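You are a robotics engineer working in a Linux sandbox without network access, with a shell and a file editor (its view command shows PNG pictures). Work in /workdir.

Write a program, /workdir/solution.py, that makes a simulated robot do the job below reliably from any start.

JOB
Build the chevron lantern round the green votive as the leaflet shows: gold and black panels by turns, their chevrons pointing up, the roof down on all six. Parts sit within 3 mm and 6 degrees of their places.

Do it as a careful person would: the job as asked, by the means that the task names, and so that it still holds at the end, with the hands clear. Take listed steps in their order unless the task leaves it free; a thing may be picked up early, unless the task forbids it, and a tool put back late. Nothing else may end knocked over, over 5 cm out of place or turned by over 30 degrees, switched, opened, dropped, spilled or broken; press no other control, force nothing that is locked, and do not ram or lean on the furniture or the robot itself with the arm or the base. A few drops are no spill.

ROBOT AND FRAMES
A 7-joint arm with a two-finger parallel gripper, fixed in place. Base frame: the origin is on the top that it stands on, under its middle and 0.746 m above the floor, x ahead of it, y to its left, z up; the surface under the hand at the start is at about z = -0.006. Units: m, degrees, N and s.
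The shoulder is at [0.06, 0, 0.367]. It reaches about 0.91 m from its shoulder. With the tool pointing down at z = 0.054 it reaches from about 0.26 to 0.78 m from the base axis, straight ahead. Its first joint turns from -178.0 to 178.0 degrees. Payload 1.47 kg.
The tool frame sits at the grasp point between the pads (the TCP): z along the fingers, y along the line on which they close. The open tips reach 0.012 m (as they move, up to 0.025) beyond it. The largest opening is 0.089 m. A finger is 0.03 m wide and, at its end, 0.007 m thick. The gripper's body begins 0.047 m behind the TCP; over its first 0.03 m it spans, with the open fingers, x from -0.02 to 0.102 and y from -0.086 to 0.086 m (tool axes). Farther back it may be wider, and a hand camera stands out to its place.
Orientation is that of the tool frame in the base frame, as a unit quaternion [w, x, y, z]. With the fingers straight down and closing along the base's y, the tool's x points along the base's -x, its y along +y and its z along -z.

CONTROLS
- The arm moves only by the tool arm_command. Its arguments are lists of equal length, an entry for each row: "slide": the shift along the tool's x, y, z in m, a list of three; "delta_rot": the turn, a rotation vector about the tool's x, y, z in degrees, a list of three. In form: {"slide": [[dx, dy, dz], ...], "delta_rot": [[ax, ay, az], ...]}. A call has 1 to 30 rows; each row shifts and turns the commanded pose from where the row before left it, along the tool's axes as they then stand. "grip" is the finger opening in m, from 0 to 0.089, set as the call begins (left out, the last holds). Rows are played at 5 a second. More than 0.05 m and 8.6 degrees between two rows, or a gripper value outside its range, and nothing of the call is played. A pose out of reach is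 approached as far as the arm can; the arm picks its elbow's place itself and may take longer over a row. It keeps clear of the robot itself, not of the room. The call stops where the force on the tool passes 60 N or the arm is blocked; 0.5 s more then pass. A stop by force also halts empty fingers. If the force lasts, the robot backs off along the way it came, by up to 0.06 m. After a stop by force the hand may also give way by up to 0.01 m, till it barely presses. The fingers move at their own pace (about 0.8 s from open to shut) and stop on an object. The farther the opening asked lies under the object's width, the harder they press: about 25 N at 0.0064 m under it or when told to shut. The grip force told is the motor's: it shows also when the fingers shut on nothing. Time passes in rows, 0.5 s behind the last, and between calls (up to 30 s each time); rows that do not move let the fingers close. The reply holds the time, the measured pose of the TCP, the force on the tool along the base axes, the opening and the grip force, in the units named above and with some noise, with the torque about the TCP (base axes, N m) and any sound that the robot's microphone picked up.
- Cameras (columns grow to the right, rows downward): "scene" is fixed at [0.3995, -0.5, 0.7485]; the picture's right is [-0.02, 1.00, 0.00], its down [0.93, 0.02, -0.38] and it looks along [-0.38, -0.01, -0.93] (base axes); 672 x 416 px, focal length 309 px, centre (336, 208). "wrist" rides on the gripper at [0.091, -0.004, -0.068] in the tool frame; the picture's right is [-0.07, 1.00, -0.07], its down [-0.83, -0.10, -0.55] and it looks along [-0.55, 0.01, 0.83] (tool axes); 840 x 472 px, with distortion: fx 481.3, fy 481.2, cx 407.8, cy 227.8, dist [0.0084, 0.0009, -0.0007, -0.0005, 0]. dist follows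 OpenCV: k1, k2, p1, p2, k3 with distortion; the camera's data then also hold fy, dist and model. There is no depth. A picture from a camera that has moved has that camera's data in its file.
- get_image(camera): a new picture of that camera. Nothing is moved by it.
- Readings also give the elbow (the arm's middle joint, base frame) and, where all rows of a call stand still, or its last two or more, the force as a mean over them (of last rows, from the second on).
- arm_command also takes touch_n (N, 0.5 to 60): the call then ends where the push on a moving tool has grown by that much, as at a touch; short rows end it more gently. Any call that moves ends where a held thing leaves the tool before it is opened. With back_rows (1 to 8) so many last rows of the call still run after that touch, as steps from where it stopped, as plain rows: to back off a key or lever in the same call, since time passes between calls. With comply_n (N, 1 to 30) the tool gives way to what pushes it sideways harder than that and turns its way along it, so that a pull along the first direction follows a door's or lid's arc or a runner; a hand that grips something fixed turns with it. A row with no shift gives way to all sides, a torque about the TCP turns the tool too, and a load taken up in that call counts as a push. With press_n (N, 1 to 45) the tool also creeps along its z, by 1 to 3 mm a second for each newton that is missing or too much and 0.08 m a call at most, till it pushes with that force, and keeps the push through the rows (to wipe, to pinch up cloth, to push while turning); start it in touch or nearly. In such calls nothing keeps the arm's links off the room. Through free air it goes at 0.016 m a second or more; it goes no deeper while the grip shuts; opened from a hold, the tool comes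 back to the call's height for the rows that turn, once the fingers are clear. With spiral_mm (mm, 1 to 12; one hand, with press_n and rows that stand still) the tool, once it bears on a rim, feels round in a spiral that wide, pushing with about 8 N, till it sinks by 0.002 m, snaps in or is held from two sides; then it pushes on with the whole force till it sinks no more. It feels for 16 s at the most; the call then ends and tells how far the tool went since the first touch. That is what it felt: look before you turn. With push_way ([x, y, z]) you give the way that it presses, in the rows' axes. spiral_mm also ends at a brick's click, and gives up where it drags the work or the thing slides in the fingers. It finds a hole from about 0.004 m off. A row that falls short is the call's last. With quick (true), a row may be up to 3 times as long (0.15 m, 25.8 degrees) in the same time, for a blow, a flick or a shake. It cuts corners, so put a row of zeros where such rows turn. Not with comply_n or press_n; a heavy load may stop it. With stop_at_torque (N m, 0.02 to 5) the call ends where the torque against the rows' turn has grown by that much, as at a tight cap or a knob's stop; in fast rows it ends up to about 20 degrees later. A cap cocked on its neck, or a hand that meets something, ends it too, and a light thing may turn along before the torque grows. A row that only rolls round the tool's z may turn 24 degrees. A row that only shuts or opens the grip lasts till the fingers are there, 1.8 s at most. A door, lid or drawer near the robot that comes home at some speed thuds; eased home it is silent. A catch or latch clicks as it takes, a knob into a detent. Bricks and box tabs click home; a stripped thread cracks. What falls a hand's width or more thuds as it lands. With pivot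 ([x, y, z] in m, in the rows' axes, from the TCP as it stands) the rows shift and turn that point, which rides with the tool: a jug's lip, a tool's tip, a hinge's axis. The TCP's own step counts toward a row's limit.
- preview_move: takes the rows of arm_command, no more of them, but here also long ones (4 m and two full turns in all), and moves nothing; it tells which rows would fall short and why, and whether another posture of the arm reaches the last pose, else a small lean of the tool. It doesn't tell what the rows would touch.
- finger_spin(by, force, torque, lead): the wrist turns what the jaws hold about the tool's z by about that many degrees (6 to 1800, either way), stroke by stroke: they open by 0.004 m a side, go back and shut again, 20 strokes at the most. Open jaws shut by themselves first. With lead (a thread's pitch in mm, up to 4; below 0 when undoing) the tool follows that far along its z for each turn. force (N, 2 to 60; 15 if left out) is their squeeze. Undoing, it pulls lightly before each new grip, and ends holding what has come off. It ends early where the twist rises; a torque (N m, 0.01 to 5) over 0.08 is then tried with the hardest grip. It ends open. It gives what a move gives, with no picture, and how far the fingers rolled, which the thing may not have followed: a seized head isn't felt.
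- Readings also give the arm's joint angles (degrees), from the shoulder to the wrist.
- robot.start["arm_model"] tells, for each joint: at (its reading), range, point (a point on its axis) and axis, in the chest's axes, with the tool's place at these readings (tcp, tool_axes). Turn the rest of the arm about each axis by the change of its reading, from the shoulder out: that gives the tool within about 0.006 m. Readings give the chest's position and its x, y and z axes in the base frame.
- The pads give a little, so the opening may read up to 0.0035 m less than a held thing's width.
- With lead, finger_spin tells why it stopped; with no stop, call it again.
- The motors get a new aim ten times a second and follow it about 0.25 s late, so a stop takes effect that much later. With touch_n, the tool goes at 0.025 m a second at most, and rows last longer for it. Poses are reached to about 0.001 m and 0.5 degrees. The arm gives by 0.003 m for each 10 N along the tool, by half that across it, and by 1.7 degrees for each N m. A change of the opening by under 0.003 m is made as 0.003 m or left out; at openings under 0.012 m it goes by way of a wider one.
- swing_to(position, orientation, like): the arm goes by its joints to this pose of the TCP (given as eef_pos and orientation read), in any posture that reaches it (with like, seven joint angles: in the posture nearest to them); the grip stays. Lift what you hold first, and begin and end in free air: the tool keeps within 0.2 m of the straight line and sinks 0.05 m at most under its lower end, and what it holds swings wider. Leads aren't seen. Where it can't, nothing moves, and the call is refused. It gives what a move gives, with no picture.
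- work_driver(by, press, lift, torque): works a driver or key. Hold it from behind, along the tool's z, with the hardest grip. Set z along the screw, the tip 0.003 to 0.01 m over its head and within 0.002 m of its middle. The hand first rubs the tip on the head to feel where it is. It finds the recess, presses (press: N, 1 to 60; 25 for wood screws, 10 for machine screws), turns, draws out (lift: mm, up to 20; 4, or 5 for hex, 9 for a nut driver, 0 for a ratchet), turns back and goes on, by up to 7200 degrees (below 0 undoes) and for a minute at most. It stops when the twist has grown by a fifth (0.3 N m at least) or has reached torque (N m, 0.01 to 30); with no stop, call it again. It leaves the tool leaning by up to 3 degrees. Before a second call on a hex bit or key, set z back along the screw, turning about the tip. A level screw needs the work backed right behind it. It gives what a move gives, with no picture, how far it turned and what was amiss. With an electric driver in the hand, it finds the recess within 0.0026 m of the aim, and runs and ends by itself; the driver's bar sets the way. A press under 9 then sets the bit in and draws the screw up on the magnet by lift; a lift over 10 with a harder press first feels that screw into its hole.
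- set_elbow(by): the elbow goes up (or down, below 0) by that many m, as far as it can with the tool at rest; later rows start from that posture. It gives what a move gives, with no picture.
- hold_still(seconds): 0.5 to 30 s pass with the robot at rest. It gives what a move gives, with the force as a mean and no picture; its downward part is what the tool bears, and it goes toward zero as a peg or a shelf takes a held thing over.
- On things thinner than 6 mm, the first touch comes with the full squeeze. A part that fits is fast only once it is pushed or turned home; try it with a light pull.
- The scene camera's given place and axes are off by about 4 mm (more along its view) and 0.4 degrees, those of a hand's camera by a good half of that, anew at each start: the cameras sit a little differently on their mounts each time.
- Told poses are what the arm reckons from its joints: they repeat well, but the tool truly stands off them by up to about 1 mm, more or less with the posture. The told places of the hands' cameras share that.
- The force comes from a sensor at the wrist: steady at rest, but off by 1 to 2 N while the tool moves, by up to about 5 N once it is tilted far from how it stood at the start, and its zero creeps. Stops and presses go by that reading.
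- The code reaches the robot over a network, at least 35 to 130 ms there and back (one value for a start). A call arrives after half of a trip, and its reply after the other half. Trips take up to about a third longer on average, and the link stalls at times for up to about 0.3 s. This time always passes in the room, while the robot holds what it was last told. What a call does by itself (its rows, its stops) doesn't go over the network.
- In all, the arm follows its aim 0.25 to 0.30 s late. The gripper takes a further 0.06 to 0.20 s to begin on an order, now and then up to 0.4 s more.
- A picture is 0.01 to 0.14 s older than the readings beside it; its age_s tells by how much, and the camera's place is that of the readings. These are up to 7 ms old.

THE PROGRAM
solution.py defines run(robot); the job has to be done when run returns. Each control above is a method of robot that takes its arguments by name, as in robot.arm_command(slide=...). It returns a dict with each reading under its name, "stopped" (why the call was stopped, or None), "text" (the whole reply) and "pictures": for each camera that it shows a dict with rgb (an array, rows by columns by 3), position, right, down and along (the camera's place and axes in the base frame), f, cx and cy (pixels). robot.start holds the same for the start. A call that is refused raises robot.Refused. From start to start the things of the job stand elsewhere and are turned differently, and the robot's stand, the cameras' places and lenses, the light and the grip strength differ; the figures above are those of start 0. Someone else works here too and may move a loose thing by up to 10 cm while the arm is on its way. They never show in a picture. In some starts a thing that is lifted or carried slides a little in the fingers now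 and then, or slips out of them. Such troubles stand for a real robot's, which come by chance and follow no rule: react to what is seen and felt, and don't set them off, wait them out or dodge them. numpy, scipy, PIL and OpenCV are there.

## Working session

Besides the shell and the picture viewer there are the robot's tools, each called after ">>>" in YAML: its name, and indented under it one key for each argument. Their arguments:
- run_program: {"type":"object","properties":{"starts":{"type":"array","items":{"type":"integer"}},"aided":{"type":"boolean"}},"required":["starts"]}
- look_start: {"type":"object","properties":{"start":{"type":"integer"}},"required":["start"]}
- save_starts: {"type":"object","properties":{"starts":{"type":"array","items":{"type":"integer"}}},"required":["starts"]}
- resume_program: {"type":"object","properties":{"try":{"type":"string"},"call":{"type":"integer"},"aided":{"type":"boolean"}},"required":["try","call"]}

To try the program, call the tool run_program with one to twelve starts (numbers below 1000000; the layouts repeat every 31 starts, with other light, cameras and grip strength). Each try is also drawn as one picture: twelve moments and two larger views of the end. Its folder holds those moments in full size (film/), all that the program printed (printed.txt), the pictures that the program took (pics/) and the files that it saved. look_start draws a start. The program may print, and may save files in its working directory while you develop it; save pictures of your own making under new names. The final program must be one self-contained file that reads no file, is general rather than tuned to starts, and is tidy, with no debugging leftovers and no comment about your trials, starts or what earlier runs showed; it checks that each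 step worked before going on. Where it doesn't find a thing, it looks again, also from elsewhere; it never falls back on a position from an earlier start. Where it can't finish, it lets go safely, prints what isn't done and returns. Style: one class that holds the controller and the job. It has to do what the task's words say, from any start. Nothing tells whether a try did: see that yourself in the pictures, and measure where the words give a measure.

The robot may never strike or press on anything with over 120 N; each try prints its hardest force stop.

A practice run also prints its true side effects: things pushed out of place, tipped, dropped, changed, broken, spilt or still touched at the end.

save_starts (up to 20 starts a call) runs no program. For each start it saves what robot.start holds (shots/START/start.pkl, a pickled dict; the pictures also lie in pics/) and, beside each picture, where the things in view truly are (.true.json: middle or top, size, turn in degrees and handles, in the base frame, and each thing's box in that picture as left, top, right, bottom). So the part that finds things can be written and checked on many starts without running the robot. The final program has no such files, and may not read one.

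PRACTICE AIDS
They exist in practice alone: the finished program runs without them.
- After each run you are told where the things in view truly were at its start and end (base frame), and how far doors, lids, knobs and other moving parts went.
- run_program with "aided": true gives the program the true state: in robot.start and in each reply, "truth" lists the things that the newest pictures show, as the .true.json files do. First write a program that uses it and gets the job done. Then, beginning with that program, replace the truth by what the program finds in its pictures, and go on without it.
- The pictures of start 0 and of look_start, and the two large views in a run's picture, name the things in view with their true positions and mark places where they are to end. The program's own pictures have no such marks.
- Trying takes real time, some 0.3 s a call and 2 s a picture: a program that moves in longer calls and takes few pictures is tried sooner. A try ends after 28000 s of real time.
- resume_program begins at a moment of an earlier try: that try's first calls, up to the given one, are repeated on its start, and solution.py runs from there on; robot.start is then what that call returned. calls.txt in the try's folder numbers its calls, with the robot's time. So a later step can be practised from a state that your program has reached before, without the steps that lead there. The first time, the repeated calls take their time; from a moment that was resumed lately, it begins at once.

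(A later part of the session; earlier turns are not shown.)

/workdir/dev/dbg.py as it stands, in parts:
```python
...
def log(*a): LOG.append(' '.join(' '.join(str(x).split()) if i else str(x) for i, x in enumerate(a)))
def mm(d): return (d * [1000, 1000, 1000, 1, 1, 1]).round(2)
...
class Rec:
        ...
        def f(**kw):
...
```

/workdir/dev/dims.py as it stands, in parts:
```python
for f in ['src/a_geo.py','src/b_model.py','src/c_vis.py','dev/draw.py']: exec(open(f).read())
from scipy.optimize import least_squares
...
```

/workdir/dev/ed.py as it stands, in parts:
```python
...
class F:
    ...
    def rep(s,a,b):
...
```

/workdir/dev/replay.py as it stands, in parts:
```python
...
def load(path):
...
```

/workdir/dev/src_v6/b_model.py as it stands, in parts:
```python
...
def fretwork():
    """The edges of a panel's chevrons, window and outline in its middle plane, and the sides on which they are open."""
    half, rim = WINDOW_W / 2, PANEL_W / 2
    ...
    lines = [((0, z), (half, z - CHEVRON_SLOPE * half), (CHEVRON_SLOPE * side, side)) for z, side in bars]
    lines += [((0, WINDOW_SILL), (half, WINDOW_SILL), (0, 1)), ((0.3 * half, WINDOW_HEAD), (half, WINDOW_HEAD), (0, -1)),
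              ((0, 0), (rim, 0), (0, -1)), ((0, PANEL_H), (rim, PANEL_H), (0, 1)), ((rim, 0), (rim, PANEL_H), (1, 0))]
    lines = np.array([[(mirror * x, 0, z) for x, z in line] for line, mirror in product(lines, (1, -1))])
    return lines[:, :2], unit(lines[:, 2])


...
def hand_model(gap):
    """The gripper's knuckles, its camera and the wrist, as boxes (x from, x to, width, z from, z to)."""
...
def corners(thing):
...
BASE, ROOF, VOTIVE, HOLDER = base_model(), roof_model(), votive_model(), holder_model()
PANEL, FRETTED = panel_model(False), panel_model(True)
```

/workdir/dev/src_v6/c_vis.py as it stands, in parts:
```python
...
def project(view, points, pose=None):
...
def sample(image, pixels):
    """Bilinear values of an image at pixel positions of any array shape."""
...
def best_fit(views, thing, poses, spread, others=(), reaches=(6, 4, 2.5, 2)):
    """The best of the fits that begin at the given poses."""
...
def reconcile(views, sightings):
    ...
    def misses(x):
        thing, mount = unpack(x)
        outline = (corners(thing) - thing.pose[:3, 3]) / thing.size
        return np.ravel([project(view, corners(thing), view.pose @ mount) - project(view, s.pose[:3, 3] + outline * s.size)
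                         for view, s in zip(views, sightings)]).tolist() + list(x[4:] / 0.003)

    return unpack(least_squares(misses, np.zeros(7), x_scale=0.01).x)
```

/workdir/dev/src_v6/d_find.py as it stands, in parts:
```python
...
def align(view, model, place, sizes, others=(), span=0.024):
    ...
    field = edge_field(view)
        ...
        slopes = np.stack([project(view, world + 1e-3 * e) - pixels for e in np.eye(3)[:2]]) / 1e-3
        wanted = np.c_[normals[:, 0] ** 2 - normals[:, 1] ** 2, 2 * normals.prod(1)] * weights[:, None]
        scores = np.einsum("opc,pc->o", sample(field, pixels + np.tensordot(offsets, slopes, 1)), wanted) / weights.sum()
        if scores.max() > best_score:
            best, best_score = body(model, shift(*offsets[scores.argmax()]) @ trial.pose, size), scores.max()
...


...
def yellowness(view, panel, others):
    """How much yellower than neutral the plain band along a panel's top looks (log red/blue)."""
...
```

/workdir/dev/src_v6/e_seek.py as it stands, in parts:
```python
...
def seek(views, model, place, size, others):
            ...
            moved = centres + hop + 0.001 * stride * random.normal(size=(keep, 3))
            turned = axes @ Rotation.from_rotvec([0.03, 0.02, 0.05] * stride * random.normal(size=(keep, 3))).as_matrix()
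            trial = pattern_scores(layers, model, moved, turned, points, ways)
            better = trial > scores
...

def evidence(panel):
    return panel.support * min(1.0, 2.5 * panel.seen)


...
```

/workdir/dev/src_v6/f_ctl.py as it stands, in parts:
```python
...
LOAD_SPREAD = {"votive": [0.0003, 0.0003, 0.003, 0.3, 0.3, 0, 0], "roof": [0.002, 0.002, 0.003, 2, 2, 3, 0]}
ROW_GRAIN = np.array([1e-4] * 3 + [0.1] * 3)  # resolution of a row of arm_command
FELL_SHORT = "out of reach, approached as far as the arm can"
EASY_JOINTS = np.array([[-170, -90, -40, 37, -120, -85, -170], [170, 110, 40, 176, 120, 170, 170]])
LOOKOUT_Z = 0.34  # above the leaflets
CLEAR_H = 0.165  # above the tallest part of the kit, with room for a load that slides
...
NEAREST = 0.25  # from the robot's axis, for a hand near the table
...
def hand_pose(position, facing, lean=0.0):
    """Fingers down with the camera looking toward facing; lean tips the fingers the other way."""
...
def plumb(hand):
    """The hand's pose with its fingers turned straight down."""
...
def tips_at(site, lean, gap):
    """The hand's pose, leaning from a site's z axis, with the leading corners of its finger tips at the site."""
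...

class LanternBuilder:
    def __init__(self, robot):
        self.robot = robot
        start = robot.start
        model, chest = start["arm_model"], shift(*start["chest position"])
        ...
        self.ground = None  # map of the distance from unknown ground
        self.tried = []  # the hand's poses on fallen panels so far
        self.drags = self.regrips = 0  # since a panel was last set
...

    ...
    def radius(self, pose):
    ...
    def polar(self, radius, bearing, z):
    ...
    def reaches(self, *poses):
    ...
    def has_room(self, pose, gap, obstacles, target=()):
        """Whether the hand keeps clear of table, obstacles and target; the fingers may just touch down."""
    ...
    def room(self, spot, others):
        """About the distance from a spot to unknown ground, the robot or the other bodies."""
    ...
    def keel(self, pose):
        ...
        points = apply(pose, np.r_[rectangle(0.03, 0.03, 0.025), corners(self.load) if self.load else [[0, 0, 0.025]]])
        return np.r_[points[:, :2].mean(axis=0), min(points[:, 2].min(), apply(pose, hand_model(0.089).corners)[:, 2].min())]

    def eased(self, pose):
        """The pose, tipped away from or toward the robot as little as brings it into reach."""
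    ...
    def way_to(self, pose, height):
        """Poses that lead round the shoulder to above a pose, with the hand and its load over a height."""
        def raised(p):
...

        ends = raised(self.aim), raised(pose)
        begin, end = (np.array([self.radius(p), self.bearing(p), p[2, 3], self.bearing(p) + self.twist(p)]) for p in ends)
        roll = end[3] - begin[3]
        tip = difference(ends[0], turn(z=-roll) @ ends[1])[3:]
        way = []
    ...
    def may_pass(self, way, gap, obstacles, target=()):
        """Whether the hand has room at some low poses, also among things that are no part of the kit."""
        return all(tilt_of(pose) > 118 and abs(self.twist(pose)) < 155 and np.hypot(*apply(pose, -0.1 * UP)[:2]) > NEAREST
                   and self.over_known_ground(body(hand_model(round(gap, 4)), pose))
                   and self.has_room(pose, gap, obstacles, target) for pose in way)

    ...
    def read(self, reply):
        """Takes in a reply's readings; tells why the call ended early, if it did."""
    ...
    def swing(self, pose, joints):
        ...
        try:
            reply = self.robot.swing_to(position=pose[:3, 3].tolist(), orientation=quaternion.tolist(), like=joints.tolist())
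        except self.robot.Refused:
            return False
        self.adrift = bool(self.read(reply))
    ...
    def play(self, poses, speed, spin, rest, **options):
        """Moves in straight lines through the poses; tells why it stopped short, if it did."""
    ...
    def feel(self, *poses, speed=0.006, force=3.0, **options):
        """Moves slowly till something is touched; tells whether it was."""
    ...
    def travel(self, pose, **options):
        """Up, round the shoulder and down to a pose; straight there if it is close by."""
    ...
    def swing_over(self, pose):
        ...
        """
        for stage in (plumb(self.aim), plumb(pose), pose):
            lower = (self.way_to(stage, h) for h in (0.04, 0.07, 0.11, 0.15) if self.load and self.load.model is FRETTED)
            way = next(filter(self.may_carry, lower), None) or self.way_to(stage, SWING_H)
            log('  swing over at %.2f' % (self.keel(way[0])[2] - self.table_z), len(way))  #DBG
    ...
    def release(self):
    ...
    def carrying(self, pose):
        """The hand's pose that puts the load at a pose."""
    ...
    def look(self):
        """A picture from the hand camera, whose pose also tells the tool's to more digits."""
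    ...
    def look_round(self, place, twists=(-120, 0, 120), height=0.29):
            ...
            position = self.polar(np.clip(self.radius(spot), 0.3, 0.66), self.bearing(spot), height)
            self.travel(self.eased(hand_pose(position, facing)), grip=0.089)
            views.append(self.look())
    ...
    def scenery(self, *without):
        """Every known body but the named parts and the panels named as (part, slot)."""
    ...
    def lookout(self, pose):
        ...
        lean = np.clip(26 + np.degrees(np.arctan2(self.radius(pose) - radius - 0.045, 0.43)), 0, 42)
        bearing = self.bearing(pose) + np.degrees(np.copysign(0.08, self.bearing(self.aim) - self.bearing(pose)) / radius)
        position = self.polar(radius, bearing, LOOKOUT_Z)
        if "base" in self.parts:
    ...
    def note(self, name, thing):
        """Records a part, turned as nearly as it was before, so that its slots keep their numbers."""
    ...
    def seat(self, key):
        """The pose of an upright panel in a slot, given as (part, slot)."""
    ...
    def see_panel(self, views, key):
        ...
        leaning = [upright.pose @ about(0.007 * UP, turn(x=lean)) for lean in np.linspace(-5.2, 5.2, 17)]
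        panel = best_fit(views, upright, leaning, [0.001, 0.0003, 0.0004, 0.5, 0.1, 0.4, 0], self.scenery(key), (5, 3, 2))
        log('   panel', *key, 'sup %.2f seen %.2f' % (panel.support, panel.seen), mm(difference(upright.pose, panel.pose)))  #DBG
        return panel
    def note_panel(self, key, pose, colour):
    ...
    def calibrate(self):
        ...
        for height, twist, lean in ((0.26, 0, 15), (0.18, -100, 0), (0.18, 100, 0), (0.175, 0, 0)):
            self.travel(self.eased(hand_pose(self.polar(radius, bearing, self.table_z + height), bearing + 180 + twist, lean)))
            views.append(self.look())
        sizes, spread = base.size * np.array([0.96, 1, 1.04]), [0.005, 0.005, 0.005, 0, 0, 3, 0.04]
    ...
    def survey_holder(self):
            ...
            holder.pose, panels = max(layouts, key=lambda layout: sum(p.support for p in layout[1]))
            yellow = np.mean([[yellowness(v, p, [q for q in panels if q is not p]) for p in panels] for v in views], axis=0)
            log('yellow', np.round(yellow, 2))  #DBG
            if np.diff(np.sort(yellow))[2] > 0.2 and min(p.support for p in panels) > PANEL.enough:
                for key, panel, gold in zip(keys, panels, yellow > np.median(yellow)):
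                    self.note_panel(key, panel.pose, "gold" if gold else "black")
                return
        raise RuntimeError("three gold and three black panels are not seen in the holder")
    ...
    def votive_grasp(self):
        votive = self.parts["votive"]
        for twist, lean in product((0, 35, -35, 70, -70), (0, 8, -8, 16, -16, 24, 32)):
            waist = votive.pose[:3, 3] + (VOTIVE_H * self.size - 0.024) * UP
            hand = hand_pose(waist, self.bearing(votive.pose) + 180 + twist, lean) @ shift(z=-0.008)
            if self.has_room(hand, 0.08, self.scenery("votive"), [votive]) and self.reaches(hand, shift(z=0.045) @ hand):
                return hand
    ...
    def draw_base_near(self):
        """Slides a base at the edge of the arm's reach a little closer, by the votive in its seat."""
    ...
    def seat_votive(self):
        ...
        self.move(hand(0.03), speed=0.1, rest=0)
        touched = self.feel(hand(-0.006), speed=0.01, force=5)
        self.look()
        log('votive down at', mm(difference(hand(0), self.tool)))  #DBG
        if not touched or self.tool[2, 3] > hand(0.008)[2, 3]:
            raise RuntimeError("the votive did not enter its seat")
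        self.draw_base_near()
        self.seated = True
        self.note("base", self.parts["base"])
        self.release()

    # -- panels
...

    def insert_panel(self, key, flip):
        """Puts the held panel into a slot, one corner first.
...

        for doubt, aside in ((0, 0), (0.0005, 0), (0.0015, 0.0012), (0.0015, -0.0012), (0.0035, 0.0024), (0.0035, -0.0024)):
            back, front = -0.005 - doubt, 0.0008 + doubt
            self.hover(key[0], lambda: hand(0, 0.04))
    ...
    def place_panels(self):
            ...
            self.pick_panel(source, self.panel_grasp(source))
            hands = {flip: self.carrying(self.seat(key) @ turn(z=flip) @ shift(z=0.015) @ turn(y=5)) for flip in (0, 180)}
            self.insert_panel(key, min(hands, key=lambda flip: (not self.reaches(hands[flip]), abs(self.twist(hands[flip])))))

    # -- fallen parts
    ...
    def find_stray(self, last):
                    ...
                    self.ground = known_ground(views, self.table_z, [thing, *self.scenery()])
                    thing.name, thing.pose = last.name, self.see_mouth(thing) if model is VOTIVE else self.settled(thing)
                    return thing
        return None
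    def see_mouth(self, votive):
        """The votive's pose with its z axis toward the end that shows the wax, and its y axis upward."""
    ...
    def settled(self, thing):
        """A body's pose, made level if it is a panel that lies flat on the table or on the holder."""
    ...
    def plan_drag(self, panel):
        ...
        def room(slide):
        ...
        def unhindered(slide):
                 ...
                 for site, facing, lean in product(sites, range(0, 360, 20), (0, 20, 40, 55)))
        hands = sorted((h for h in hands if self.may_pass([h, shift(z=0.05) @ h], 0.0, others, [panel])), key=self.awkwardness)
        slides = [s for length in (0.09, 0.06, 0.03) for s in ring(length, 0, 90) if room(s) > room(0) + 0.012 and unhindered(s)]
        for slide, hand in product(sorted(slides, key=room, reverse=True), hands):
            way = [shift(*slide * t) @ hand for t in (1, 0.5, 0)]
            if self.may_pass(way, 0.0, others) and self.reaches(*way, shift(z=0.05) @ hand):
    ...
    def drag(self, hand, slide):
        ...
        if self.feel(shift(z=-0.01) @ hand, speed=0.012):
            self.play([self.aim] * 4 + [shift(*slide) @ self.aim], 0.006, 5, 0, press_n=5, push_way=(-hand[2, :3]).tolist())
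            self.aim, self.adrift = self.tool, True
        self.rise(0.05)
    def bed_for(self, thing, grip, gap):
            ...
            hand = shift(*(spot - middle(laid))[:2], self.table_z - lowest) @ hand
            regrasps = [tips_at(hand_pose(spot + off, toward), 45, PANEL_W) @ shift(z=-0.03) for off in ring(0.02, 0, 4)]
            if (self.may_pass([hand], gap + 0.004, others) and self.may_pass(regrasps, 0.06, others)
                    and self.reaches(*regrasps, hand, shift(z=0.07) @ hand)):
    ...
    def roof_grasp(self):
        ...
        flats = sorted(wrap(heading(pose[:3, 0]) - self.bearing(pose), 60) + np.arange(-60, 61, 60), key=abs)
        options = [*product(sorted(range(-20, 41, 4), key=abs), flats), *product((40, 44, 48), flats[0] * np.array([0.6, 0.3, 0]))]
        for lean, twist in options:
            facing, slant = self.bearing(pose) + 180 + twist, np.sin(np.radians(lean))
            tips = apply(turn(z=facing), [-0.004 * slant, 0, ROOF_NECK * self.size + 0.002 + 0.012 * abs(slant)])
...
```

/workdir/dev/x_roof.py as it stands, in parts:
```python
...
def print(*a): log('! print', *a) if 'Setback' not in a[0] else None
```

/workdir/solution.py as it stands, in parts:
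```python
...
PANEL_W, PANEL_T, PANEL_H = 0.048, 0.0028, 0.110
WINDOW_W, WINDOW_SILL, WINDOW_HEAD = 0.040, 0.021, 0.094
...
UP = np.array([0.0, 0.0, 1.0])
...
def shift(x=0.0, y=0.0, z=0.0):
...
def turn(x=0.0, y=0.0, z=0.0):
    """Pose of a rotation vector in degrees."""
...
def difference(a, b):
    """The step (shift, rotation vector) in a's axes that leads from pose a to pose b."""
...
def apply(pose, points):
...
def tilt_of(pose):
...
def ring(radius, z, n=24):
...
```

```bash
cd /workdir && cat > tmp/e1.py <<'E'
import sys; sys.path.insert(0,'dev')
from ed import F
with F('src/b_model.py') as f:
    f.rep('''    lines += [((0, WINDOW_SILL), (half, WINDOW_SILL), (0, 1)), ((0.3 * half, WINDOW_HEAD), (half, WINDOW_HEAD), (0, -1)),
''','''    lines += [((0, WINDOW_SILL), (half, WINDOW_SILL), (0, 1)),
              ((0.3 * half, WINDOW_HEAD), (half, WINDOW_HEAD), (0, -1)),
''')
with F('src/c_vis.py') as f:
    f.rep('''        return np.ravel([project(view, corners(thing), view.pose @ mount) - project(view, s.pose[:3, 3] + outline * s.size)
                         for view, s in zip(views, sightings)]).tolist() + list(x[4:] / 0.003)
''','''        offsets = [project(view, corners(thing), view.pose @ mount) - project(view, s.pose[:3, 3] + outline * s.size)
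                   for view, s in zip(views, sightings)]
        return np.r_[np.ravel(offsets), x[4:] / 0.003]
''')
with F('src/d_find.py') as f:
    f.rep('''        wanted = np.c_[normals[:, 0] ** 2 - normals[:, 1] ** 2, 2 * normals.prod(1)] * weights[:, None]
        scores = np.einsum("opc,pc->o", sample(field, pixels + np.tensordot(offsets, slopes, 1)), wanted) / weights.sum()
''','''        wanted = np.c_[normals[:, 0] ** 2 - normals[:, 1] ** 2, 2 * normals.prod(1)] * weights[:, None] / weights.sum()
        scores = np.einsum("opc,pc->o", sample(field, pixels + np.tensordot(offsets, slopes, 1)), wanted)
''')
with F('src/e_seek.py') as f:
    f.rep('''            turned = axes @ Rotation.from_rotvec([0.03, 0.02, 0.05] * stride * random.normal(size=(keep, 3))).as_matrix()
''','''            turns = [0.03, 0.02, 0.05] * stride * random.normal(size=(keep, 3))
            turned = axes @ Rotation.from_rotvec(turns).as_matrix()
''')
    f.rep('''def evidence(panel):
    return panel.support * min(1.0, 2.5 * panel.seen)''','''def evidence(thing):
    return thing.support * min(1.0, 2.5 * thing.seen)''')
with F('src/f_ctl.py') as f:
    f.rep('''        return np.r_[points[:, :2].mean(axis=0), min(points[:, 2].min(), apply(pose, hand_model(0.089).corners)[:, 2].min())]
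''','''        lowest = np.r_[points, apply(pose, hand_model(WIDEST).corners)][:, 2].min()
        return np.r_[points[:, :2].mean(axis=0), lowest]
''')
    f.rep('''grip=0.089)''','''grip=WIDEST)''')
    f.rep('''LOOKOUT_Z = 0.34''','''WIDEST = 0.089  # opening of the fingers
LOOKOUT_Z = 0.34''')
    f.rep('''        ends = raised(self.aim), raised(pose)
        begin, end = (np.array([self.radius(p), self.bearing(p), p[2, 3], self.bearing(p) + self.twist(p)]) for p in ends)
''','''        ends = raised(self.aim), raised(pose)
        begin, end = np.array([(self.radius(p), self.bearing(p), p[2, 3], self.bearing(p) + self.twist(p))
                               for p in ends])
''')
    f.rep('''        return all(tilt_of(pose) > 118 and abs(self.twist(pose)) < 155 and np.hypot(*apply(pose, -0.1 * UP)[:2]) > NEAREST
''','''        return all(tilt_of(pose) > 118 and abs(self.twist(pose)) < 155
                   and np.hypot(*apply(pose, -0.1 * UP)[:2]) > NEAREST
''')
    f.rep('''            reply = self.robot.swing_to(position=pose[:3, 3].tolist(), orientation=quaternion.tolist(), like=joints.tolist())
''','''            reply = self.robot.swing_to(
                position=pose[:3, 3].tolist(), orientation=quaternion.tolist(), like=joints.tolist())
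''')
    f.rep('''        for stage in (plumb(self.aim), plumb(pose), pose):
            lower = (self.way_to(stage, h) for h in (0.04, 0.07, 0.11, 0.15) if self.load and self.load.model is FRETTED)
''','''        heights = (0.04, 0.07, 0.11, 0.15) if self.load and self.load.model is FRETTED else ()
        for stage in (plumb(self.aim), plumb(pose), pose):
            lower = (self.way_to(stage, height) for height in heights)
''')
    f.rep('''        bearing = self.bearing(pose) + np.degrees(np.copysign(0.08, self.bearing(self.aim) - self.bearing(pose)) / radius)
''','''        aside = np.copysign(0.08, self.bearing(self.aim) - self.bearing(pose))
        bearing = self.bearing(pose) + np.degrees(aside / radius)
''')
    f.rep('''        panel = best_fit(views, upright, leaning, [0.001, 0.0003, 0.0004, 0.5, 0.1, 0.4, 0], self.scenery(key), (5, 3, 2))
''','''        panel = best_fit(views, upright, leaning, SLOT_SPREAD, self.scenery(key), (5, 3, 2))
''')
    f.rep('''ROW_GRAIN =''','''SLOT_SPREAD = [0.001, 0.0003, 0.0004, 0.5, 0.1, 0.4, 0]
ROW_GRAIN =''')
    f.rep('''            self.travel(self.eased(hand_pose(self.polar(radius, bearing, self.table_z + height), bearing + 180 + twist, lean)))
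''','''            position = self.polar(radius, bearing, self.table_z + height)
            self.travel(self.eased(hand_pose(position, bearing + 180 + twist, lean)))
''')
    f.rep('''            yellow = np.mean([[yellowness(v, p, [q for q in panels if q is not p]) for p in panels] for v in views], axis=0)
''','''            yellow = [np.mean([yellowness(v, p, [q for q in panels if q is not p]) for v in views]) for p in panels]
''')
    f.rep('''                for key, panel, gold in zip(keys, panels, yellow > np.median(yellow)):
                    self.note_panel(key, panel.pose, "gold" if gold else "black")
''','''                for key, panel, tone in zip(keys, panels, yellow):
                    self.note_panel(key, panel.pose, "gold" if tone > np.median(yellow) else "black")
''')
    f.rep('''        votive = self.parts["votive"]
        for twist, lean in''','''        votive, others = self.parts["votive"], self.scenery("votive")
        for twist, lean in''')
    f.rep('''self.has_room(hand, 0.08, self.scenery("votive"), [votive])''','''self.has_room(hand, 0.08, others, [votive])''')
    f.rep('''        touched = self.feel(hand(-0.006), speed=0.01, force=5)
        self.look()
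        log('votive down at', mm(difference(hand(0), self.tool)))  #DBG
        if not touched or self.tool[2, 3] > hand(0.008)[2, 3]:
            raise RuntimeError("the votive did not enter its seat")
        self.draw_base_near()
        self.seated = True
        self.note("base", self.parts["base"])
        self.release()
''','''        for allowance in (0.004, 0.004, 0.008):
            touched = self.feel(hand(-0.006), speed=0.01, force=7)
            self.look()
            log('votive down at', mm(difference(hand(0), self.tool)))  #DBG
            if touched and self.tool[2, 3] < hand(allowance)[2, 3]:
                self.draw_base_near()
                self.seated = True
                self.note("base", self.parts["base"])
                return self.release()
        raise RuntimeError("the votive does not enter its seat")
''')
    f.rep('''        for doubt, aside in ((0, 0), (0.0005, 0), (0.0015, 0.0012), (0.0015, -0.0012), (0.0035, 0.0024), (0.0035, -0.0024)):
''','''        for doubt, aside in np.array([(0, 0), (0.5, 0), (1.5, 1.2), (1.5, -1.2), (3.5, 2.4), (3.5, -2.4)]) / 1000:
''')
    f.rep('''            hands = {flip: self.carrying(self.seat(key) @ turn(z=flip) @ shift(z=0.015) @ turn(y=5)) for flip in (0, 180)}
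            self.insert_panel(key, min(hands, key=lambda flip: (not self.reaches(hands[flip]), abs(self.twist(hands[flip])))))
''','''            self.insert_panel(key, self.easier_flip(key))
''')
    f.rep('''    def insert_panel(self, key, flip):''','''    def easier_flip(self, key):
        """The way round, 0 or 180, in which the arm best brings the held panel to a slot."""
        def effort(flip):
            hand = self.carrying(self.seat(key) @ turn(z=flip) @ shift(z=0.015) @ turn(y=5))
            return not self.reaches(hand), abs(self.twist(hand))

        return min((0, 180), key=effort)

    def insert_panel(self, key, flip):''')
    f.rep('''                    thing.name, thing.pose = last.name, self.see_mouth(thing) if model is VOTIVE else self.settled(thing)
''','''                    thing.pose = self.see_mouth(thing) if model is VOTIVE else self.settled(thing)
                    thing.name = last.name
''')
    f.rep('''        hands = sorted((h for h in hands if self.may_pass([h, shift(z=0.05) @ h], 0.0, others, [panel])), key=self.awkwardness)
        slides = [s for length in (0.09, 0.06, 0.03) for s in ring(length, 0, 90) if room(s) > room(0) + 0.012 and unhindered(s)]
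        for slide, hand in product(sorted(slides, key=room, reverse=True), hands):
''','''        hands = [hand for hand in hands if self.may_pass([hand, shift(z=0.05) @ hand], 0.0, others, [panel])]
        slides = [slide for length in (0.09, 0.06, 0.03) for slide in ring(length, 0, 90)
                  if room(slide) > room(0) + 0.012 and unhindered(slide)]
        for slide, hand in product(sorted(slides, key=room, reverse=True), sorted(hands, key=self.awkwardness)):
''')
    f.rep('''            self.play([self.aim] * 4 + [shift(*slide) @ self.aim], 0.006, 5, 0, press_n=5, push_way=(-hand[2, :3]).tolist())
''','''            stroke = [self.aim] * 4 + [shift(*slide) @ self.aim]
            self.play(stroke, 0.006, 5, 0, press_n=5, push_way=(-hand[2, :3]).tolist())
''')
    f.rep('''            regrasps = [tips_at(hand_pose(spot + off, toward), 45, PANEL_W) @ shift(z=-0.03) for off in ring(0.02, 0, 4)]
''','''            regrasps = [tips_at(hand_pose(spot + offset, toward), 45, PANEL_W) @ shift(z=-0.03)
                        for offset in ring(0.02, 0, 4)]
''')
    f.rep('''        options = [*product(sorted(range(-20, 41, 4), key=abs), flats), *product((40, 44, 48), flats[0] * np.array([0.6, 0.3, 0]))]
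        for lean, twist in options:
''','''        square = product(sorted(range(-20, 41, 4), key=abs), flats)
        stretched = product((40, 44, 48), flats[0] * np.array([0.6, 0.3, 0]))
        for lean, twist in [*square, *stretched]:
''')
    f.rep('''        self.tried = []  # the hand's poses on fallen panels so far''','''        self.tried = []  # the hand's poses on fallen parts so far''')
    f.rep('''class LanternBuilder:
''','''class LanternBuilder:
    """Controls the arm and does the job. A step that goes wrong raises RuntimeError and is begun again."""

''')
E
python3 tmp/e1.py && ./mk.sh final && awk 'length>120{print FNR": "length": "$0}' solution.py; tail -c 200 solution.py | cat -A | tail -5
cat > dev/lint.py <<'E'
import ast,re,collections
s=open('solution.py').read(); t=ast.parse(s)
names=collections.Counter(re.findall(r'[A-Za-z_]\w*',s))
for n in ast.walk(t):
    if isinstance(n,ast.FunctionDef):
        if names[n.name]<2: print('unused def',n.name)
        st={x.id for x in ast.walk(n) if isinstance(x,ast.Name) and isinstance(x.ctx,ast.Store)}|{a.arg for a in n.args.args}
        ld={x.id for x in ast.walk(n) if isinstance(x,ast.Name) and isinstance(x.ctx,ast.Load)}
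        for v in st-ld-{'_','self'}: print('unused var',n.name,v)
for n in t.body:
    if isinstance(n,ast.Assign):
        for x in ast.walk(n.targets[0]):
            if isinstance(x,ast.Name) and names[x.id]<2: print('unused const',x.id)
    if isinstance(n,(ast.Import,ast.ImportFrom)):
        for a in n.names:
            if names[a.asname or a.name]<2: print('unused import',a.name)
import builtins
defined={x.id for x in ast.walk(t) if isinstance(x,ast.Name) and isinstance(x.ctx,ast.Store)}|{x.name for x in ast.walk(t) if isinstance(x,(ast.FunctionDef,ast.ClassDef,ast.ExceptHandler))}|{x.arg for x in ast.walk(t) if isinstance(x,ast.arg)}|{x.asname or x.name for x in ast.walk(t) if isinstance(x,ast.alias)}|set(dir(builtins))
print('undefined',{x.id for x in ast.walk(t) if isinstance(x,ast.Name)}-defined)
at=lambda c:{x.attr for x in ast.walk(t) if isinstance(x,ast.Attribute) and isinstance(x.value,ast.Name) and x.value.id=='self' and isinstance(x.ctx,c)}
print('attrs never set',at(ast.Load)-at(ast.Store)-{x.name for x in ast.walk(t) if isinstance(x,ast.FunctionDef)},'never read',at(ast.Store)-at(ast.Load))
print('triple blanks',len(re.findall(r'\n\n\n\n',s)),'log',len(re.findall(r'(?<![.\w])log\(',s)),'trailing',len(re.findall(r' \n',s)))
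E
python3 dev/lint.py
```

```text
        print("Not done: " + ", ".join(words for _, words in steps) if steps else "The lantern is built.")$
$
$
def run(robot):$
    LanternBuilder(robot).build()$
unused def __init__
undefined set()
attrs never set set() never read set()
triple blanks 0 log 0 trailing 0
```

>>> run_program:
  starts: [124,125,126,127,128,129,130,131,132,133,134,135]

```text
start 124: the program ran to its end; ended at 321 s after 155 calls; force stops 0; side effects: none; picture: runs/032_start124/film.png
truly, at the start (base frame, m): green votive middle [0.17, -0.257, 0.028], turned 17.0 degrees; gold chevron panel middle [0.35, -0.455, 0.06], turned 164.0 degrees; black chevron panel middle [0.416, -0.535, 0.06], turned 164.0 degrees; gold chevron panel middle [0.334, -0.512, 0.06], turned 164.0 degrees; black chevron panel middle [0.4, -0.592, 0.06], turned 164.0 degrees; gold chevron panel middle [0.432, -0.478, 0.06], turned 164.0 degrees; black chevron panel middle [0.318, -0.569, 0.06], turned 164.0 degrees; lantern roof middle [-0.086, -0.379, 0.027], turned 25.0 degrees; panel holder middle [0.376, -0.521, 0.006], turned 164.0 degrees; lantern base middle [0.207, -0.43, 0.005], turned 140.0 degrees
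truly, at the end (base frame, m): green votive middle [0.207, -0.43, 0.038], turned 13.0 degrees; gold chevron panel middle [0.257, -0.439, 0.06], turned 80.0 degrees; gold chevron panel middle [0.19, -0.382, 0.06], turned 20.0 degrees; black chevron panel middle [0.239, -0.391, 0.06], turned 140.0 degrees; lantern roof middle [0.207, -0.431, 0.14], turned 20.0 degrees; lantern base middle [0.207, -0.43, 0.005], turned 140.0 degrees; panel holder middle [0.376, -0.521, 0.006], turned 164.0 degrees; lantern leaflet middle [0.052, -0.7, 0.12], turned 142.0 degrees
The lantern is built.

start 125: the program ran to its end; ended at 314 s after 153 calls; force stops 0; side effects: none; picture: runs/032_start125/film.png
truly, at the start (base frame, m): green votive middle [0.057, -0.659, 0.027], turned 50.0 degrees; gold chevron panel middle [0.07, -0.212, 0.058], turned -79.0 degrees; black chevron panel middle [0.128, -0.201, 0.058], turned -79.0 degrees; gold chevron panel middle [0.145, -0.286, 0.058], turned -79.0 degrees; black chevron panel middle [0.187, -0.189, 0.058], turned -79.0 degrees; gold chevron panel middle [0.086, -0.297, 0.058], turned -79.0 degrees; black chevron panel middle [0.203, -0.274, 0.058], turned -79.0 degrees; lantern roof middle [0.244, -0.731, 0.026], turned -16.0 degrees; lantern base middle [0.134, -0.492, 0.004], turned -113.0 degrees; panel holder middle [0.134, -0.244, 0.004], turned -79.0 degrees
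truly, at the end (base frame, m): gold chevron panel middle [0.181, -0.511, 0.058], turned -112.0 degrees; black chevron panel middle [0.174, -0.46, 0.058], turned -53.0 degrees; gold chevron panel middle [0.094, -0.523, 0.058], turned -53.0 degrees; gold chevron panel middle [0.127, -0.441, 0.058], turned 8.0 degrees; black chevron panel middle [0.087, -0.472, 0.058], turned -113.0 degrees; lantern roof middle [0.134, -0.492, 0.14], turned 7.0 degrees; lantern base middle [0.134, -0.492, 0.004], turned -112.0 degrees; panel holder middle [0.134, -0.244, 0.004], turned -79.0 degrees; lantern leaflet middle [0.434, -0.447, 0.118], turned -100.0 degrees
The lantern is built.

start 126: the program ran to its end; ended at 306 s after 153 calls; force stops 0; side effects: none; picture: runs/032_start126/film.png
truly, at the start (base frame, m): green votive middle [0.689, -0.033, 0.031], turned 29.0 degrees; gold chevron panel middle [0.352, 0.178, 0.06], turned -8.0 degrees; black chevron panel middle [0.359, 0.232, 0.06], turned -8.0 degrees; gold chevron panel middle [0.438, 0.22, 0.06], turned -8.0 degrees; black chevron panel middle [0.43, 0.166, 0.06], turned -8.0 degrees; gold chevron panel middle [0.367, 0.286, 0.06], turned -8.0 degrees; black chevron panel middle [0.446, 0.275, 0.06], turned -8.0 degrees; lantern roof middle [0.838, 0.11, 0.03], turned 158.0 degrees; pump stem middle [0.224, 0.274, 0.074], turned 16.0 degrees; pump stem middle [0.166, 0.256, 0.074], turned 16.0 degrees; panel holder middle [0.399, 0.224, 0.01], turned -8.0 degrees; pump holder middle [0.195, 0.266, 0.027], turned 16.0 degrees; lantern leaflet middle [0.699, 0.405, 0.125], turned -1.0 degrees
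truly, at the end (base frame, m): green votive middle [0.672, 0.09, 0.04], turned 40.0 degrees; black chevron panel middle [0.702, 0.125, 0.06], turned -42.0 degrees; black chevron panel middle [0.685, 0.045, 0.06], turned 18.0 degrees; gold chevron panel middle [0.64, 0.056, 0.06], turned -42.0 degrees; black chevron panel middle [0.626, 0.099, 0.06], turned 78.0 degrees; lantern roof middle [0.672, 0.091, 0.135], turned 138.0 degrees; lantern base middle [0.671, 0.09, 0.01], turned 18.0 degrees; panel holder middle [0.399, 0.224, 0.01], turned -8.0 degrees; lantern leaflet middle [0.699, 0.405, 0.125], turned -1.0 degrees
The lantern is built.

start 127: the program ran to its end; ended at 313 s after 153 calls; force stops 0; side effects: none; picture: runs/032_start127/film.png
truly, at the start (base frame, m): green votive middle [0.573, 0.164, 0.025], turned 25.0 degrees; gold chevron panel middle [0.238, 0.221, 0.055], turned 17.0 degrees; black chevron panel middle [0.222, 0.275, 0.055], turned 17.0 degrees; gold chevron panel middle [0.3, 0.298, 0.055], turned 17.0 degrees; black chevron panel middle [0.316, 0.244, 0.055], turned 17.0 degrees; gold chevron panel middle [0.206, 0.329, 0.055], turned 17.0 degrees; black chevron panel middle [0.284, 0.352, 0.055], turned 17.0 degrees; lantern roof middle [0.711, 0.389, 0.024], turned 76.0 degrees; panel holder middle [0.262, 0.284, 0.004], turned 17.0 degrees; lantern base middle [0.526, 0.35, 0.003], turned -22.0 degrees; lantern leaflet middle [0.438, 0.577, 0.134], turned 8.0 degrees; pump stem middle [0.077, 0.348, 0.075], turned 45.0 degrees; pump stem middle [0.029, 0.301, 0.075], turned 45.0 degrees; pump head middle [0.091, 0.215, 0.004], turned -26.0 degrees; pump holder middle [0.053, 0.325, 0.023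], turned 45.0 degrees
truly, at the end (base frame, m): gold chevron panel middle [0.575, 0.357, 0.055], turned 98.0 degrees; black chevron panel middle [0.544, 0.395, 0.055], turned -22.0 degrees; gold chevron panel middle [0.497, 0.388, 0.055], turned 38.0 degrees; black chevron panel middle [0.556, 0.312, 0.055], turned 38.0 degrees; gold chevron panel middle [0.509, 0.305, 0.055], turned -22.0 degrees; black chevron panel middle [0.479, 0.343, 0.055], turned 98.0 degrees; lantern roof middle [0.527, 0.351, 0.132], turned 98.0 degrees; lantern base middle [0.527, 0.35, 0.003], turned -22.0 degrees; lantern leaflet middle [0.438, 0.577, 0.134], turned 8.0 degrees; panel holder middle [0.262, 0.284, 0.004], turned 17.0 degrees
The lantern is built.

start 128: the program ran to its end; ended at 320 s after 162 calls; force stops 0; side effects: none; picture: runs/032_start128/film.png
truly, at the start (base frame, m): green votive middle [0.399, -0.492, 0.024], turned -161.0 degrees; gold chevron panel middle [0.469, -0.149, 0.054], turned -87.0 degrees; black chevron panel middle [0.526, -0.147, 0.054], turned -87.0 degrees; gold chevron panel middle [0.474, -0.232, 0.054], turned -87.0 degrees; black chevron panel middle [0.587, -0.226, 0.054], turned -87.0 degrees; gold chevron panel middle [0.583, -0.144, 0.054], turned -87.0 degrees; black chevron panel middle [0.53, -0.229, 0.054], turned -87.0 degrees; lantern roof middle [0.738, -0.486, 0.023], turned 128.0 degrees; pump stem middle [0.445, -0.012, 0.074], turned -38.0 degrees; pump stem middle [0.392, 0.03, 0.074], turned -38.0 degrees; pump holder middle [0.418, 0.008, 0.021], turned -38.0 degrees; pump head middle [0.317, -0.057, 0.003], turned -81.0 degrees; panel holder middle [0.526, -0.188, 0.002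], turned -87.0 degrees; pump head middle [0.276, 0.018, 0.003], turned -23.0 degrees; pump collar middle [0.219, 0.082, 0.001], turned -83.0 degrees; soap set leaflet middle [0.421, 0.338, 0.13], turned -52.0 degrees
truly, at the end (base frame, m): green votive middle [0.568, -0.398, 0.033], turned -140.0 degrees; black chevron panel middle [0.607, -0.368, 0.054], turned -53.0 degrees; gold chevron panel middle [0.529, -0.426, 0.054], turned -53.0 degrees; black chevron panel middle [0.524, -0.378, 0.054], turned -113.0 degrees; gold chevron panel middle [0.562, -0.35, 0.054], turned 7.0 degrees; black chevron panel middle [0.573, -0.446, 0.054], turned 7.0 degrees; lantern roof middle [0.57, -0.398, 0.131], turned 127.0 degrees; lantern base middle [0.568, -0.398, 0.002], turned -53.0 degrees; panel holder middle [0.526, -0.188, 0.002], turned -87.0 degrees; lantern leaflet middle [0.86, -0.307, 0.13], turned -56.0 degrees; pump stem middle [0.445, -0.012, 0.074], turned -38.0 degrees; pump stem middle [0.392, 0.03, 0.074], turned -38.0 degrees
The lantern is built.

start 129: the program ran to its end; ended at 311 s after 156 calls; force stops 0; side effects: none; picture: runs/032_start129/film.png
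truly, at the start (base frame, m): green votive middle [0.541, 0.497, 0.032], turned 108.0 degrees; gold chevron panel middle [0.178, 0.447, 0.063], turned 24.0 degrees; black chevron panel middle [0.257, 0.481, 0.063], turned 24.0 degrees; gold chevron panel middle [0.304, 0.373, 0.063], turned 24.0 degrees; black chevron panel middle [0.28, 0.427, 0.063], turned 24.0 degrees; gold chevron panel middle [0.202, 0.393, 0.063], turned 24.0 degrees; black chevron panel middle [0.225, 0.339, 0.063], turned 24.0 degrees; lantern roof middle [0.517, 0.696, 0.031], turned 178.0 degrees; pump stem middle [-0.044, 0.449, 0.076], turned 58.0 degrees; pump holder middle [-0.061, 0.421, 0.027], turned 58.0 degrees; pump head middle [0.048, 0.338, 0.009], turned 32.0 degrees; lantern leaflet middle [0.109, 0.78, 0.13], turned 36.0 degrees; panel holder middle [0.242, 0.408, 0.01], turned 24.0 degrees; pump head middle [-0.042, 0.28, 0.009], turned 49.0 degrees; pump collar middle [-0.075, 0.211, 0.008], turned 30.0 degrees; lantern base middle [0.391, 0.583, 0.009], turned 68.0 degrees
truly, at the end (base frame, m): gold chevron panel middle [0.37, 0.608, 0.063], turned 8.0 degrees; black chevron panel middle [0.331, 0.576, 0.063], turned 68.0 degrees; gold chevron panel middle [0.338, 0.526, 0.063], turned 128.0 degrees; black chevron panel middle [0.384, 0.508, 0.063], turned 8.0 degrees; gold chevron panel middle [0.424, 0.539, 0.063], turned 68.0 degrees; lantern roof middle [0.377, 0.557, 0.144], turned -172.0 degrees; lantern base middle [0.377, 0.558, 0.009], turned 68.0 degrees; panel holder middle [0.242, 0.408, 0.01], turned 24.0 degrees
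The lantern is built.

start 130: the program ran to its end; ended at 317 s after 155 calls; force stops 0; side effects: none; picture: runs/032_start130/film.png
truly, at the start (base frame, m): green votive middle [0.784, 0.021, 0.031], turned 116.0 degrees; gold chevron panel middle [0.416, 0.218, 0.059], turned -24.0 degrees; black chevron panel middle [0.394, 0.168, 0.059], turned -24.0 degrees; gold chevron panel middle [0.466, 0.136, 0.059], turned -24.0 degrees; black chevron panel middle [0.488, 0.185, 0.059], turned -24.0 degrees; gold chevron panel middle [0.438, 0.267, 0.059], turned -24.0 degrees; black chevron panel middle [0.51, 0.235, 0.059], turned -24.0 degrees; lantern roof middle [0.871, 0.176, 0.03], turned -72.0 degrees; pump stem middle [0.25, 0.311, 0.078], turned -9.0 degrees; pump stem middle [0.187, 0.319, 0.078], turned -9.0 degrees; pump holder middle [0.219, 0.315, 0.028], turned -9.0 degrees; panel holder middle [0.451, 0.199, 0.01], turned -24.0 degrees; lantern leaflet middle [0.548, 0.391, 0.124], turned -12.0 degrees; pump head middle [0.155, 0.234, 0.01], turned -33.0 degrees; pump head middle [0.22, 0.121, 0.01], turned -8.0 degrees; lantern base middle [0.582, 0.082, 0.009], turned 16.0 degrees
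truly, at the end (base frame, m): green votive middle [0.582, 0.082, 0.039], turned 124.0 degrees; gold chevron panel middle [0.626, 0.071, 0.059], turned 76.0 degrees; black chevron panel middle [0.614, 0.116, 0.059], turned -44.0 degrees; gold chevron panel middle [0.549, 0.049, 0.059], turned -44.0 degrees; black chevron panel middle [0.594, 0.038, 0.059], turned 16.0 degrees; black chevron panel middle [0.536, 0.093, 0.059], turned 76.0 degrees; lantern roof middle [0.581, 0.083, 0.133], turned -44.0 degrees; lantern base middle [0.582, 0.082, 0.009], turned 16.0 degrees; panel holder middle [0.451, 0.2, 0.01], turned -24.0 degrees; lantern leaflet middle [0.548, 0.391, 0.124], turned -12.0 degrees; pump head middle [0.22, 0.121, 0.01], turned -8.0 degrees
The lantern is built.

start 131: the program ran to its end; ended at 311 s after 153 calls; force stops 0; side effects: none; picture: runs/032_start131/film.png
truly, at the start (base frame, m): green votive middle [0.523, 0.045, 0.026], turned -51.0 degrees; gold chevron panel middle [0.264, 0.224, 0.058], turned 18.0 degrees; black chevron panel middle [0.164, 0.254, 0.058], turned 18.0 degrees; gold chevron panel middle [0.245, 0.281, 0.058], turned 18.0 degrees; black chevron panel middle [0.182, 0.198, 0.058], turned 18.0 degrees; gold chevron panel middle [0.145, 0.31, 0.058], turned 18.0 degrees; black chevron panel middle [0.227, 0.337, 0.058], turned 18.0 degrees; lantern roof middle [0.693, 0.37, 0.025], turned -2.0 degrees; panel holder middle [0.205, 0.265, 0.004], turned 18.0 degrees; pump stem middle [-0.005, 0.303, 0.068], turned 27.0 degrees; lantern base middle [0.422, 0.208, 0.003], turned -4.0 degrees; pump stem middle [-0.059, 0.274, 0.068], turned 27.0 degrees; pump holder middle [-0.032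, 0.289, 0.02], turned 27.0 degrees; pump head middle [0.007, 0.178, 0.003], turned 44.0 degrees; lantern leaflet middle [0.418, 0.575, 0.131], turned 9.0 degrees
truly, at the end (base frame, m): green votive middle [0.422, 0.208, 0.036], turned -27.0 degrees; black chevron panel middle [0.464, 0.18, 0.058], turned 56.0 degrees; gold chevron panel middle [0.38, 0.236, 0.058], turned 56.0 degrees; black chevron panel middle [0.427, 0.258, 0.058], turned -4.0 degrees; gold chevron panel middle [0.418, 0.157, 0.058], turned -4.0 degrees; black chevron panel middle [0.377, 0.186, 0.058], turned 116.0 degrees; lantern roof middle [0.422, 0.208, 0.138], turned -4.0 degrees; lantern base middle [0.422, 0.208, 0.003], turned -4.0 degrees; panel holder middle [0.205, 0.265, 0.004], turned 18.0 degrees
The lantern is built.

start 132: the program ran to its end; ended at 329 s after 161 calls; force stops 0; side effects: none; picture: runs/032_start132/film.png
truly, at the start (base frame, m): green votive middle [0.664, -0.062, 0.027], turned -147.0 degrees; gold chevron panel middle [0.343, 0.086, 0.055], turned -27.0 degrees; black chevron panel middle [0.319, 0.039, 0.055], turned -27.0 degrees; gold chevron panel middle [0.251, 0.073, 0.055], turned -27.0 degrees; black chevron panel middle [0.228, 0.026, 0.055], turned -27.0 degrees; gold chevron panel middle [0.296, -0.008, 0.055], turned -27.0 degrees; black chevron panel middle [0.274, 0.12, 0.055], turned -27.0 degrees; lantern roof middle [0.751, 0.078, 0.026], turned -44.0 degrees
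truly, at the end (base frame, m): green votive middle [0.517, 0.016, 0.036], turned -144.0 degrees; black chevron panel middle [0.472, 0.026, 0.055], turned 77.0 degrees; black chevron panel middle [0.546, 0.049, 0.055], turned -43.0 degrees; gold chevron panel middle [0.485, -0.017, 0.055], turned -43.0 degrees; black chevron panel middle [0.529, -0.027, 0.055], turned 17.0 degrees; lantern roof middle [0.517, 0.016, 0.126], turned -43.0 degrees; lantern base middle [0.516, 0.016, 0.007], turned -43.0 degrees; panel holder middle [0.284, 0.054, 0.007], turned -27.0 degrees
The lantern is built.

start 133: the program ran to its end; ended at 311 s after 159 calls; force stops 0; side effects: none; picture: runs/032_start133/film.png
truly, at the start (base frame, m): green votive middle [0.449, -0.255, 0.022], turned -138.0 degrees; gold chevron panel middle [0.332, -0.054, 0.05], turned -49.0 degrees; black chevron panel middle [0.282, 0.005, 0.05], turned -49.0 degrees; gold chevron panel middle [0.373, -0.019, 0.05], turned -49.0 degrees; black chevron panel middle [0.322, 0.039, 0.05], turned -49.0 degrees; gold chevron panel middle [0.292, -0.089, 0.05], turned -49.0 degrees; black chevron panel middle [0.242, -0.03, 0.05], turned -49.0 degrees; lantern roof middle [0.724, -0.119, 0.021], turned -96.0 degrees; lantern base middle [0.506, -0.103, 0.001], turned -36.0 degrees; panel holder middle [0.305, -0.026, 0.002], turned -49.0 degrees
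truly, at the end (base frame, m): green votive middle [0.506, -0.103, 0.031], turned -118.0 degrees; black chevron panel middle [0.524, -0.145, 0.05], turned 24.0 degrees; gold chevron panel middle [0.488, -0.061, 0.05], turned 24.0 degrees; black chevron panel middle [0.461, -0.098, 0.05], turned -96.0 degrees; black chevron panel middle [0.533, -0.066, 0.05], turned -36.0 degrees; lantern roof middle [0.506, -0.103, 0.123], turned -96.0 degrees; lantern base middle [0.506, -0.103, 0.001], turned -36.0 degrees; panel holder middle [0.305, -0.026, 0.002], turned -49.0 degrees; lantern leaflet middle [0.733, 0.158, 0.116], turned -30.0 degrees; pump stem middle [0.258, 0.236, 0.079], turned -49.0 degrees
The lantern is built.

start 134: the program ran to its end; ended at 313 s after 153 calls; force stops 0; side effects: none; picture: runs/032_start134/film.png
truly, at the start (base frame, m): green votive middle [0.693, 0.047, 0.032], turned -165.0 degrees; gold chevron panel middle [0.278, 0.191, 0.062], turned 0.0 degrees; black chevron panel middle [0.278, 0.249, 0.062], turned 0.0 degrees; gold chevron panel middle [0.362, 0.307, 0.062], turned 0.0 degrees; black chevron panel middle [0.278, 0.307, 0.062], turned 0.0 degrees; gold chevron panel middle [0.362, 0.191, 0.062], turned 0.0 degrees; black chevron panel middle [0.362, 0.249, 0.062], turned 0.0 degrees; lantern roof middle [0.772, 0.344, 0.03], turned 7.0 degrees; panel holder middle [0.32, 0.247, 0.009], turned 0.0 degrees
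truly, at the end (base frame, m): gold chevron panel middle [0.582, 0.294, 0.062], turned 84.0 degrees; gold chevron panel middle [0.513, 0.344, 0.062], turned 24.0 degrees; gold chevron panel middle [0.504, 0.259, 0.062], turned -36.0 degrees; black chevron panel middle [0.484, 0.304, 0.062], turned 84.0 degrees; lantern roof middle [0.534, 0.299, 0.141], turned 24.0 degrees; lantern base middle [0.533, 0.299, 0.009], turned -36.0 degrees; lantern leaflet middle [0.52, 0.548, 0.139], turned -1.0 degrees; panel holder middle [0.32, 0.247, 0.009], turned 0.0 degrees; pump stem middle [0.125, 0.327, 0.076], turned -34.0 degrees; pump head middle [0.156, 0.239, 0.009], turned 6.0 degrees; pump stem middle [0.073, 0.362, 0.076], turned -34.0 degrees
The lantern is built.

start 135: the program ran to its end; ended at 303 s after 153 calls; force stops 0; side effects: none; picture: runs/032_start135/film.png
truly, at the start (base frame, m): green votive middle [0.65, 0.112, 0.028], turned 123.0 degrees; gold chevron panel middle [0.29, 0.254, 0.056], turned -23.0 degrees; black chevron panel middle [0.31, 0.302, 0.056], turned -23.0 degrees; gold chevron panel middle [0.379, 0.272, 0.056], turned -23.0 degrees; black chevron panel middle [0.331, 0.349, 0.056], turned -23.0 degrees; gold chevron panel middle [0.359, 0.225, 0.056], turned -23.0 degrees; black chevron panel middle [0.399, 0.319, 0.056], turned -23.0 degrees; lantern roof middle [0.677, 0.314, 0.027], turned 1.0 degrees; pump stem middle [0.119, 0.357, 0.08], turned 32.0 degrees; panel holder middle [0.344, 0.285, 0.009], turned -23.0 degrees; pump stem middle [0.062, 0.322, 0.08], turned 32.0 degrees; lantern leaflet middle [0.477, 0.502, 0.13], turned 1.0 degrees; pump holder middle [0.09, 0.339, 0.029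], turned 32.0 degrees; lantern base middle [0.522, 0.17, 0.008], turned 27.0 degrees
truly, at the end (base frame, m): green votive middle [0.523, 0.171, 0.037], turned 133.0 degrees; black chevron panel middle [0.546, 0.207, 0.056], turned -33.0 degrees; gold chevron panel middle [0.502, 0.21, 0.056], turned 27.0 degrees; black chevron panel middle [0.542, 0.13, 0.056], turned 27.0 degrees; gold chevron panel middle [0.498, 0.133, 0.056], turned -33.0 degrees; black chevron panel middle [0.478, 0.172, 0.056], turned 87.0 degrees; lantern roof middle [0.523, 0.17, 0.126], turned 27.0 degrees; lantern base middle [0.522, 0.17, 0.008], turned 27.0 degrees; panel holder middle [0.344, 0.285, 0.009], turned -23.0 degrees; lantern leaflet middle [0.477, 0.502, 0.13], turned 1.0 degrees
The lantern is built.
```

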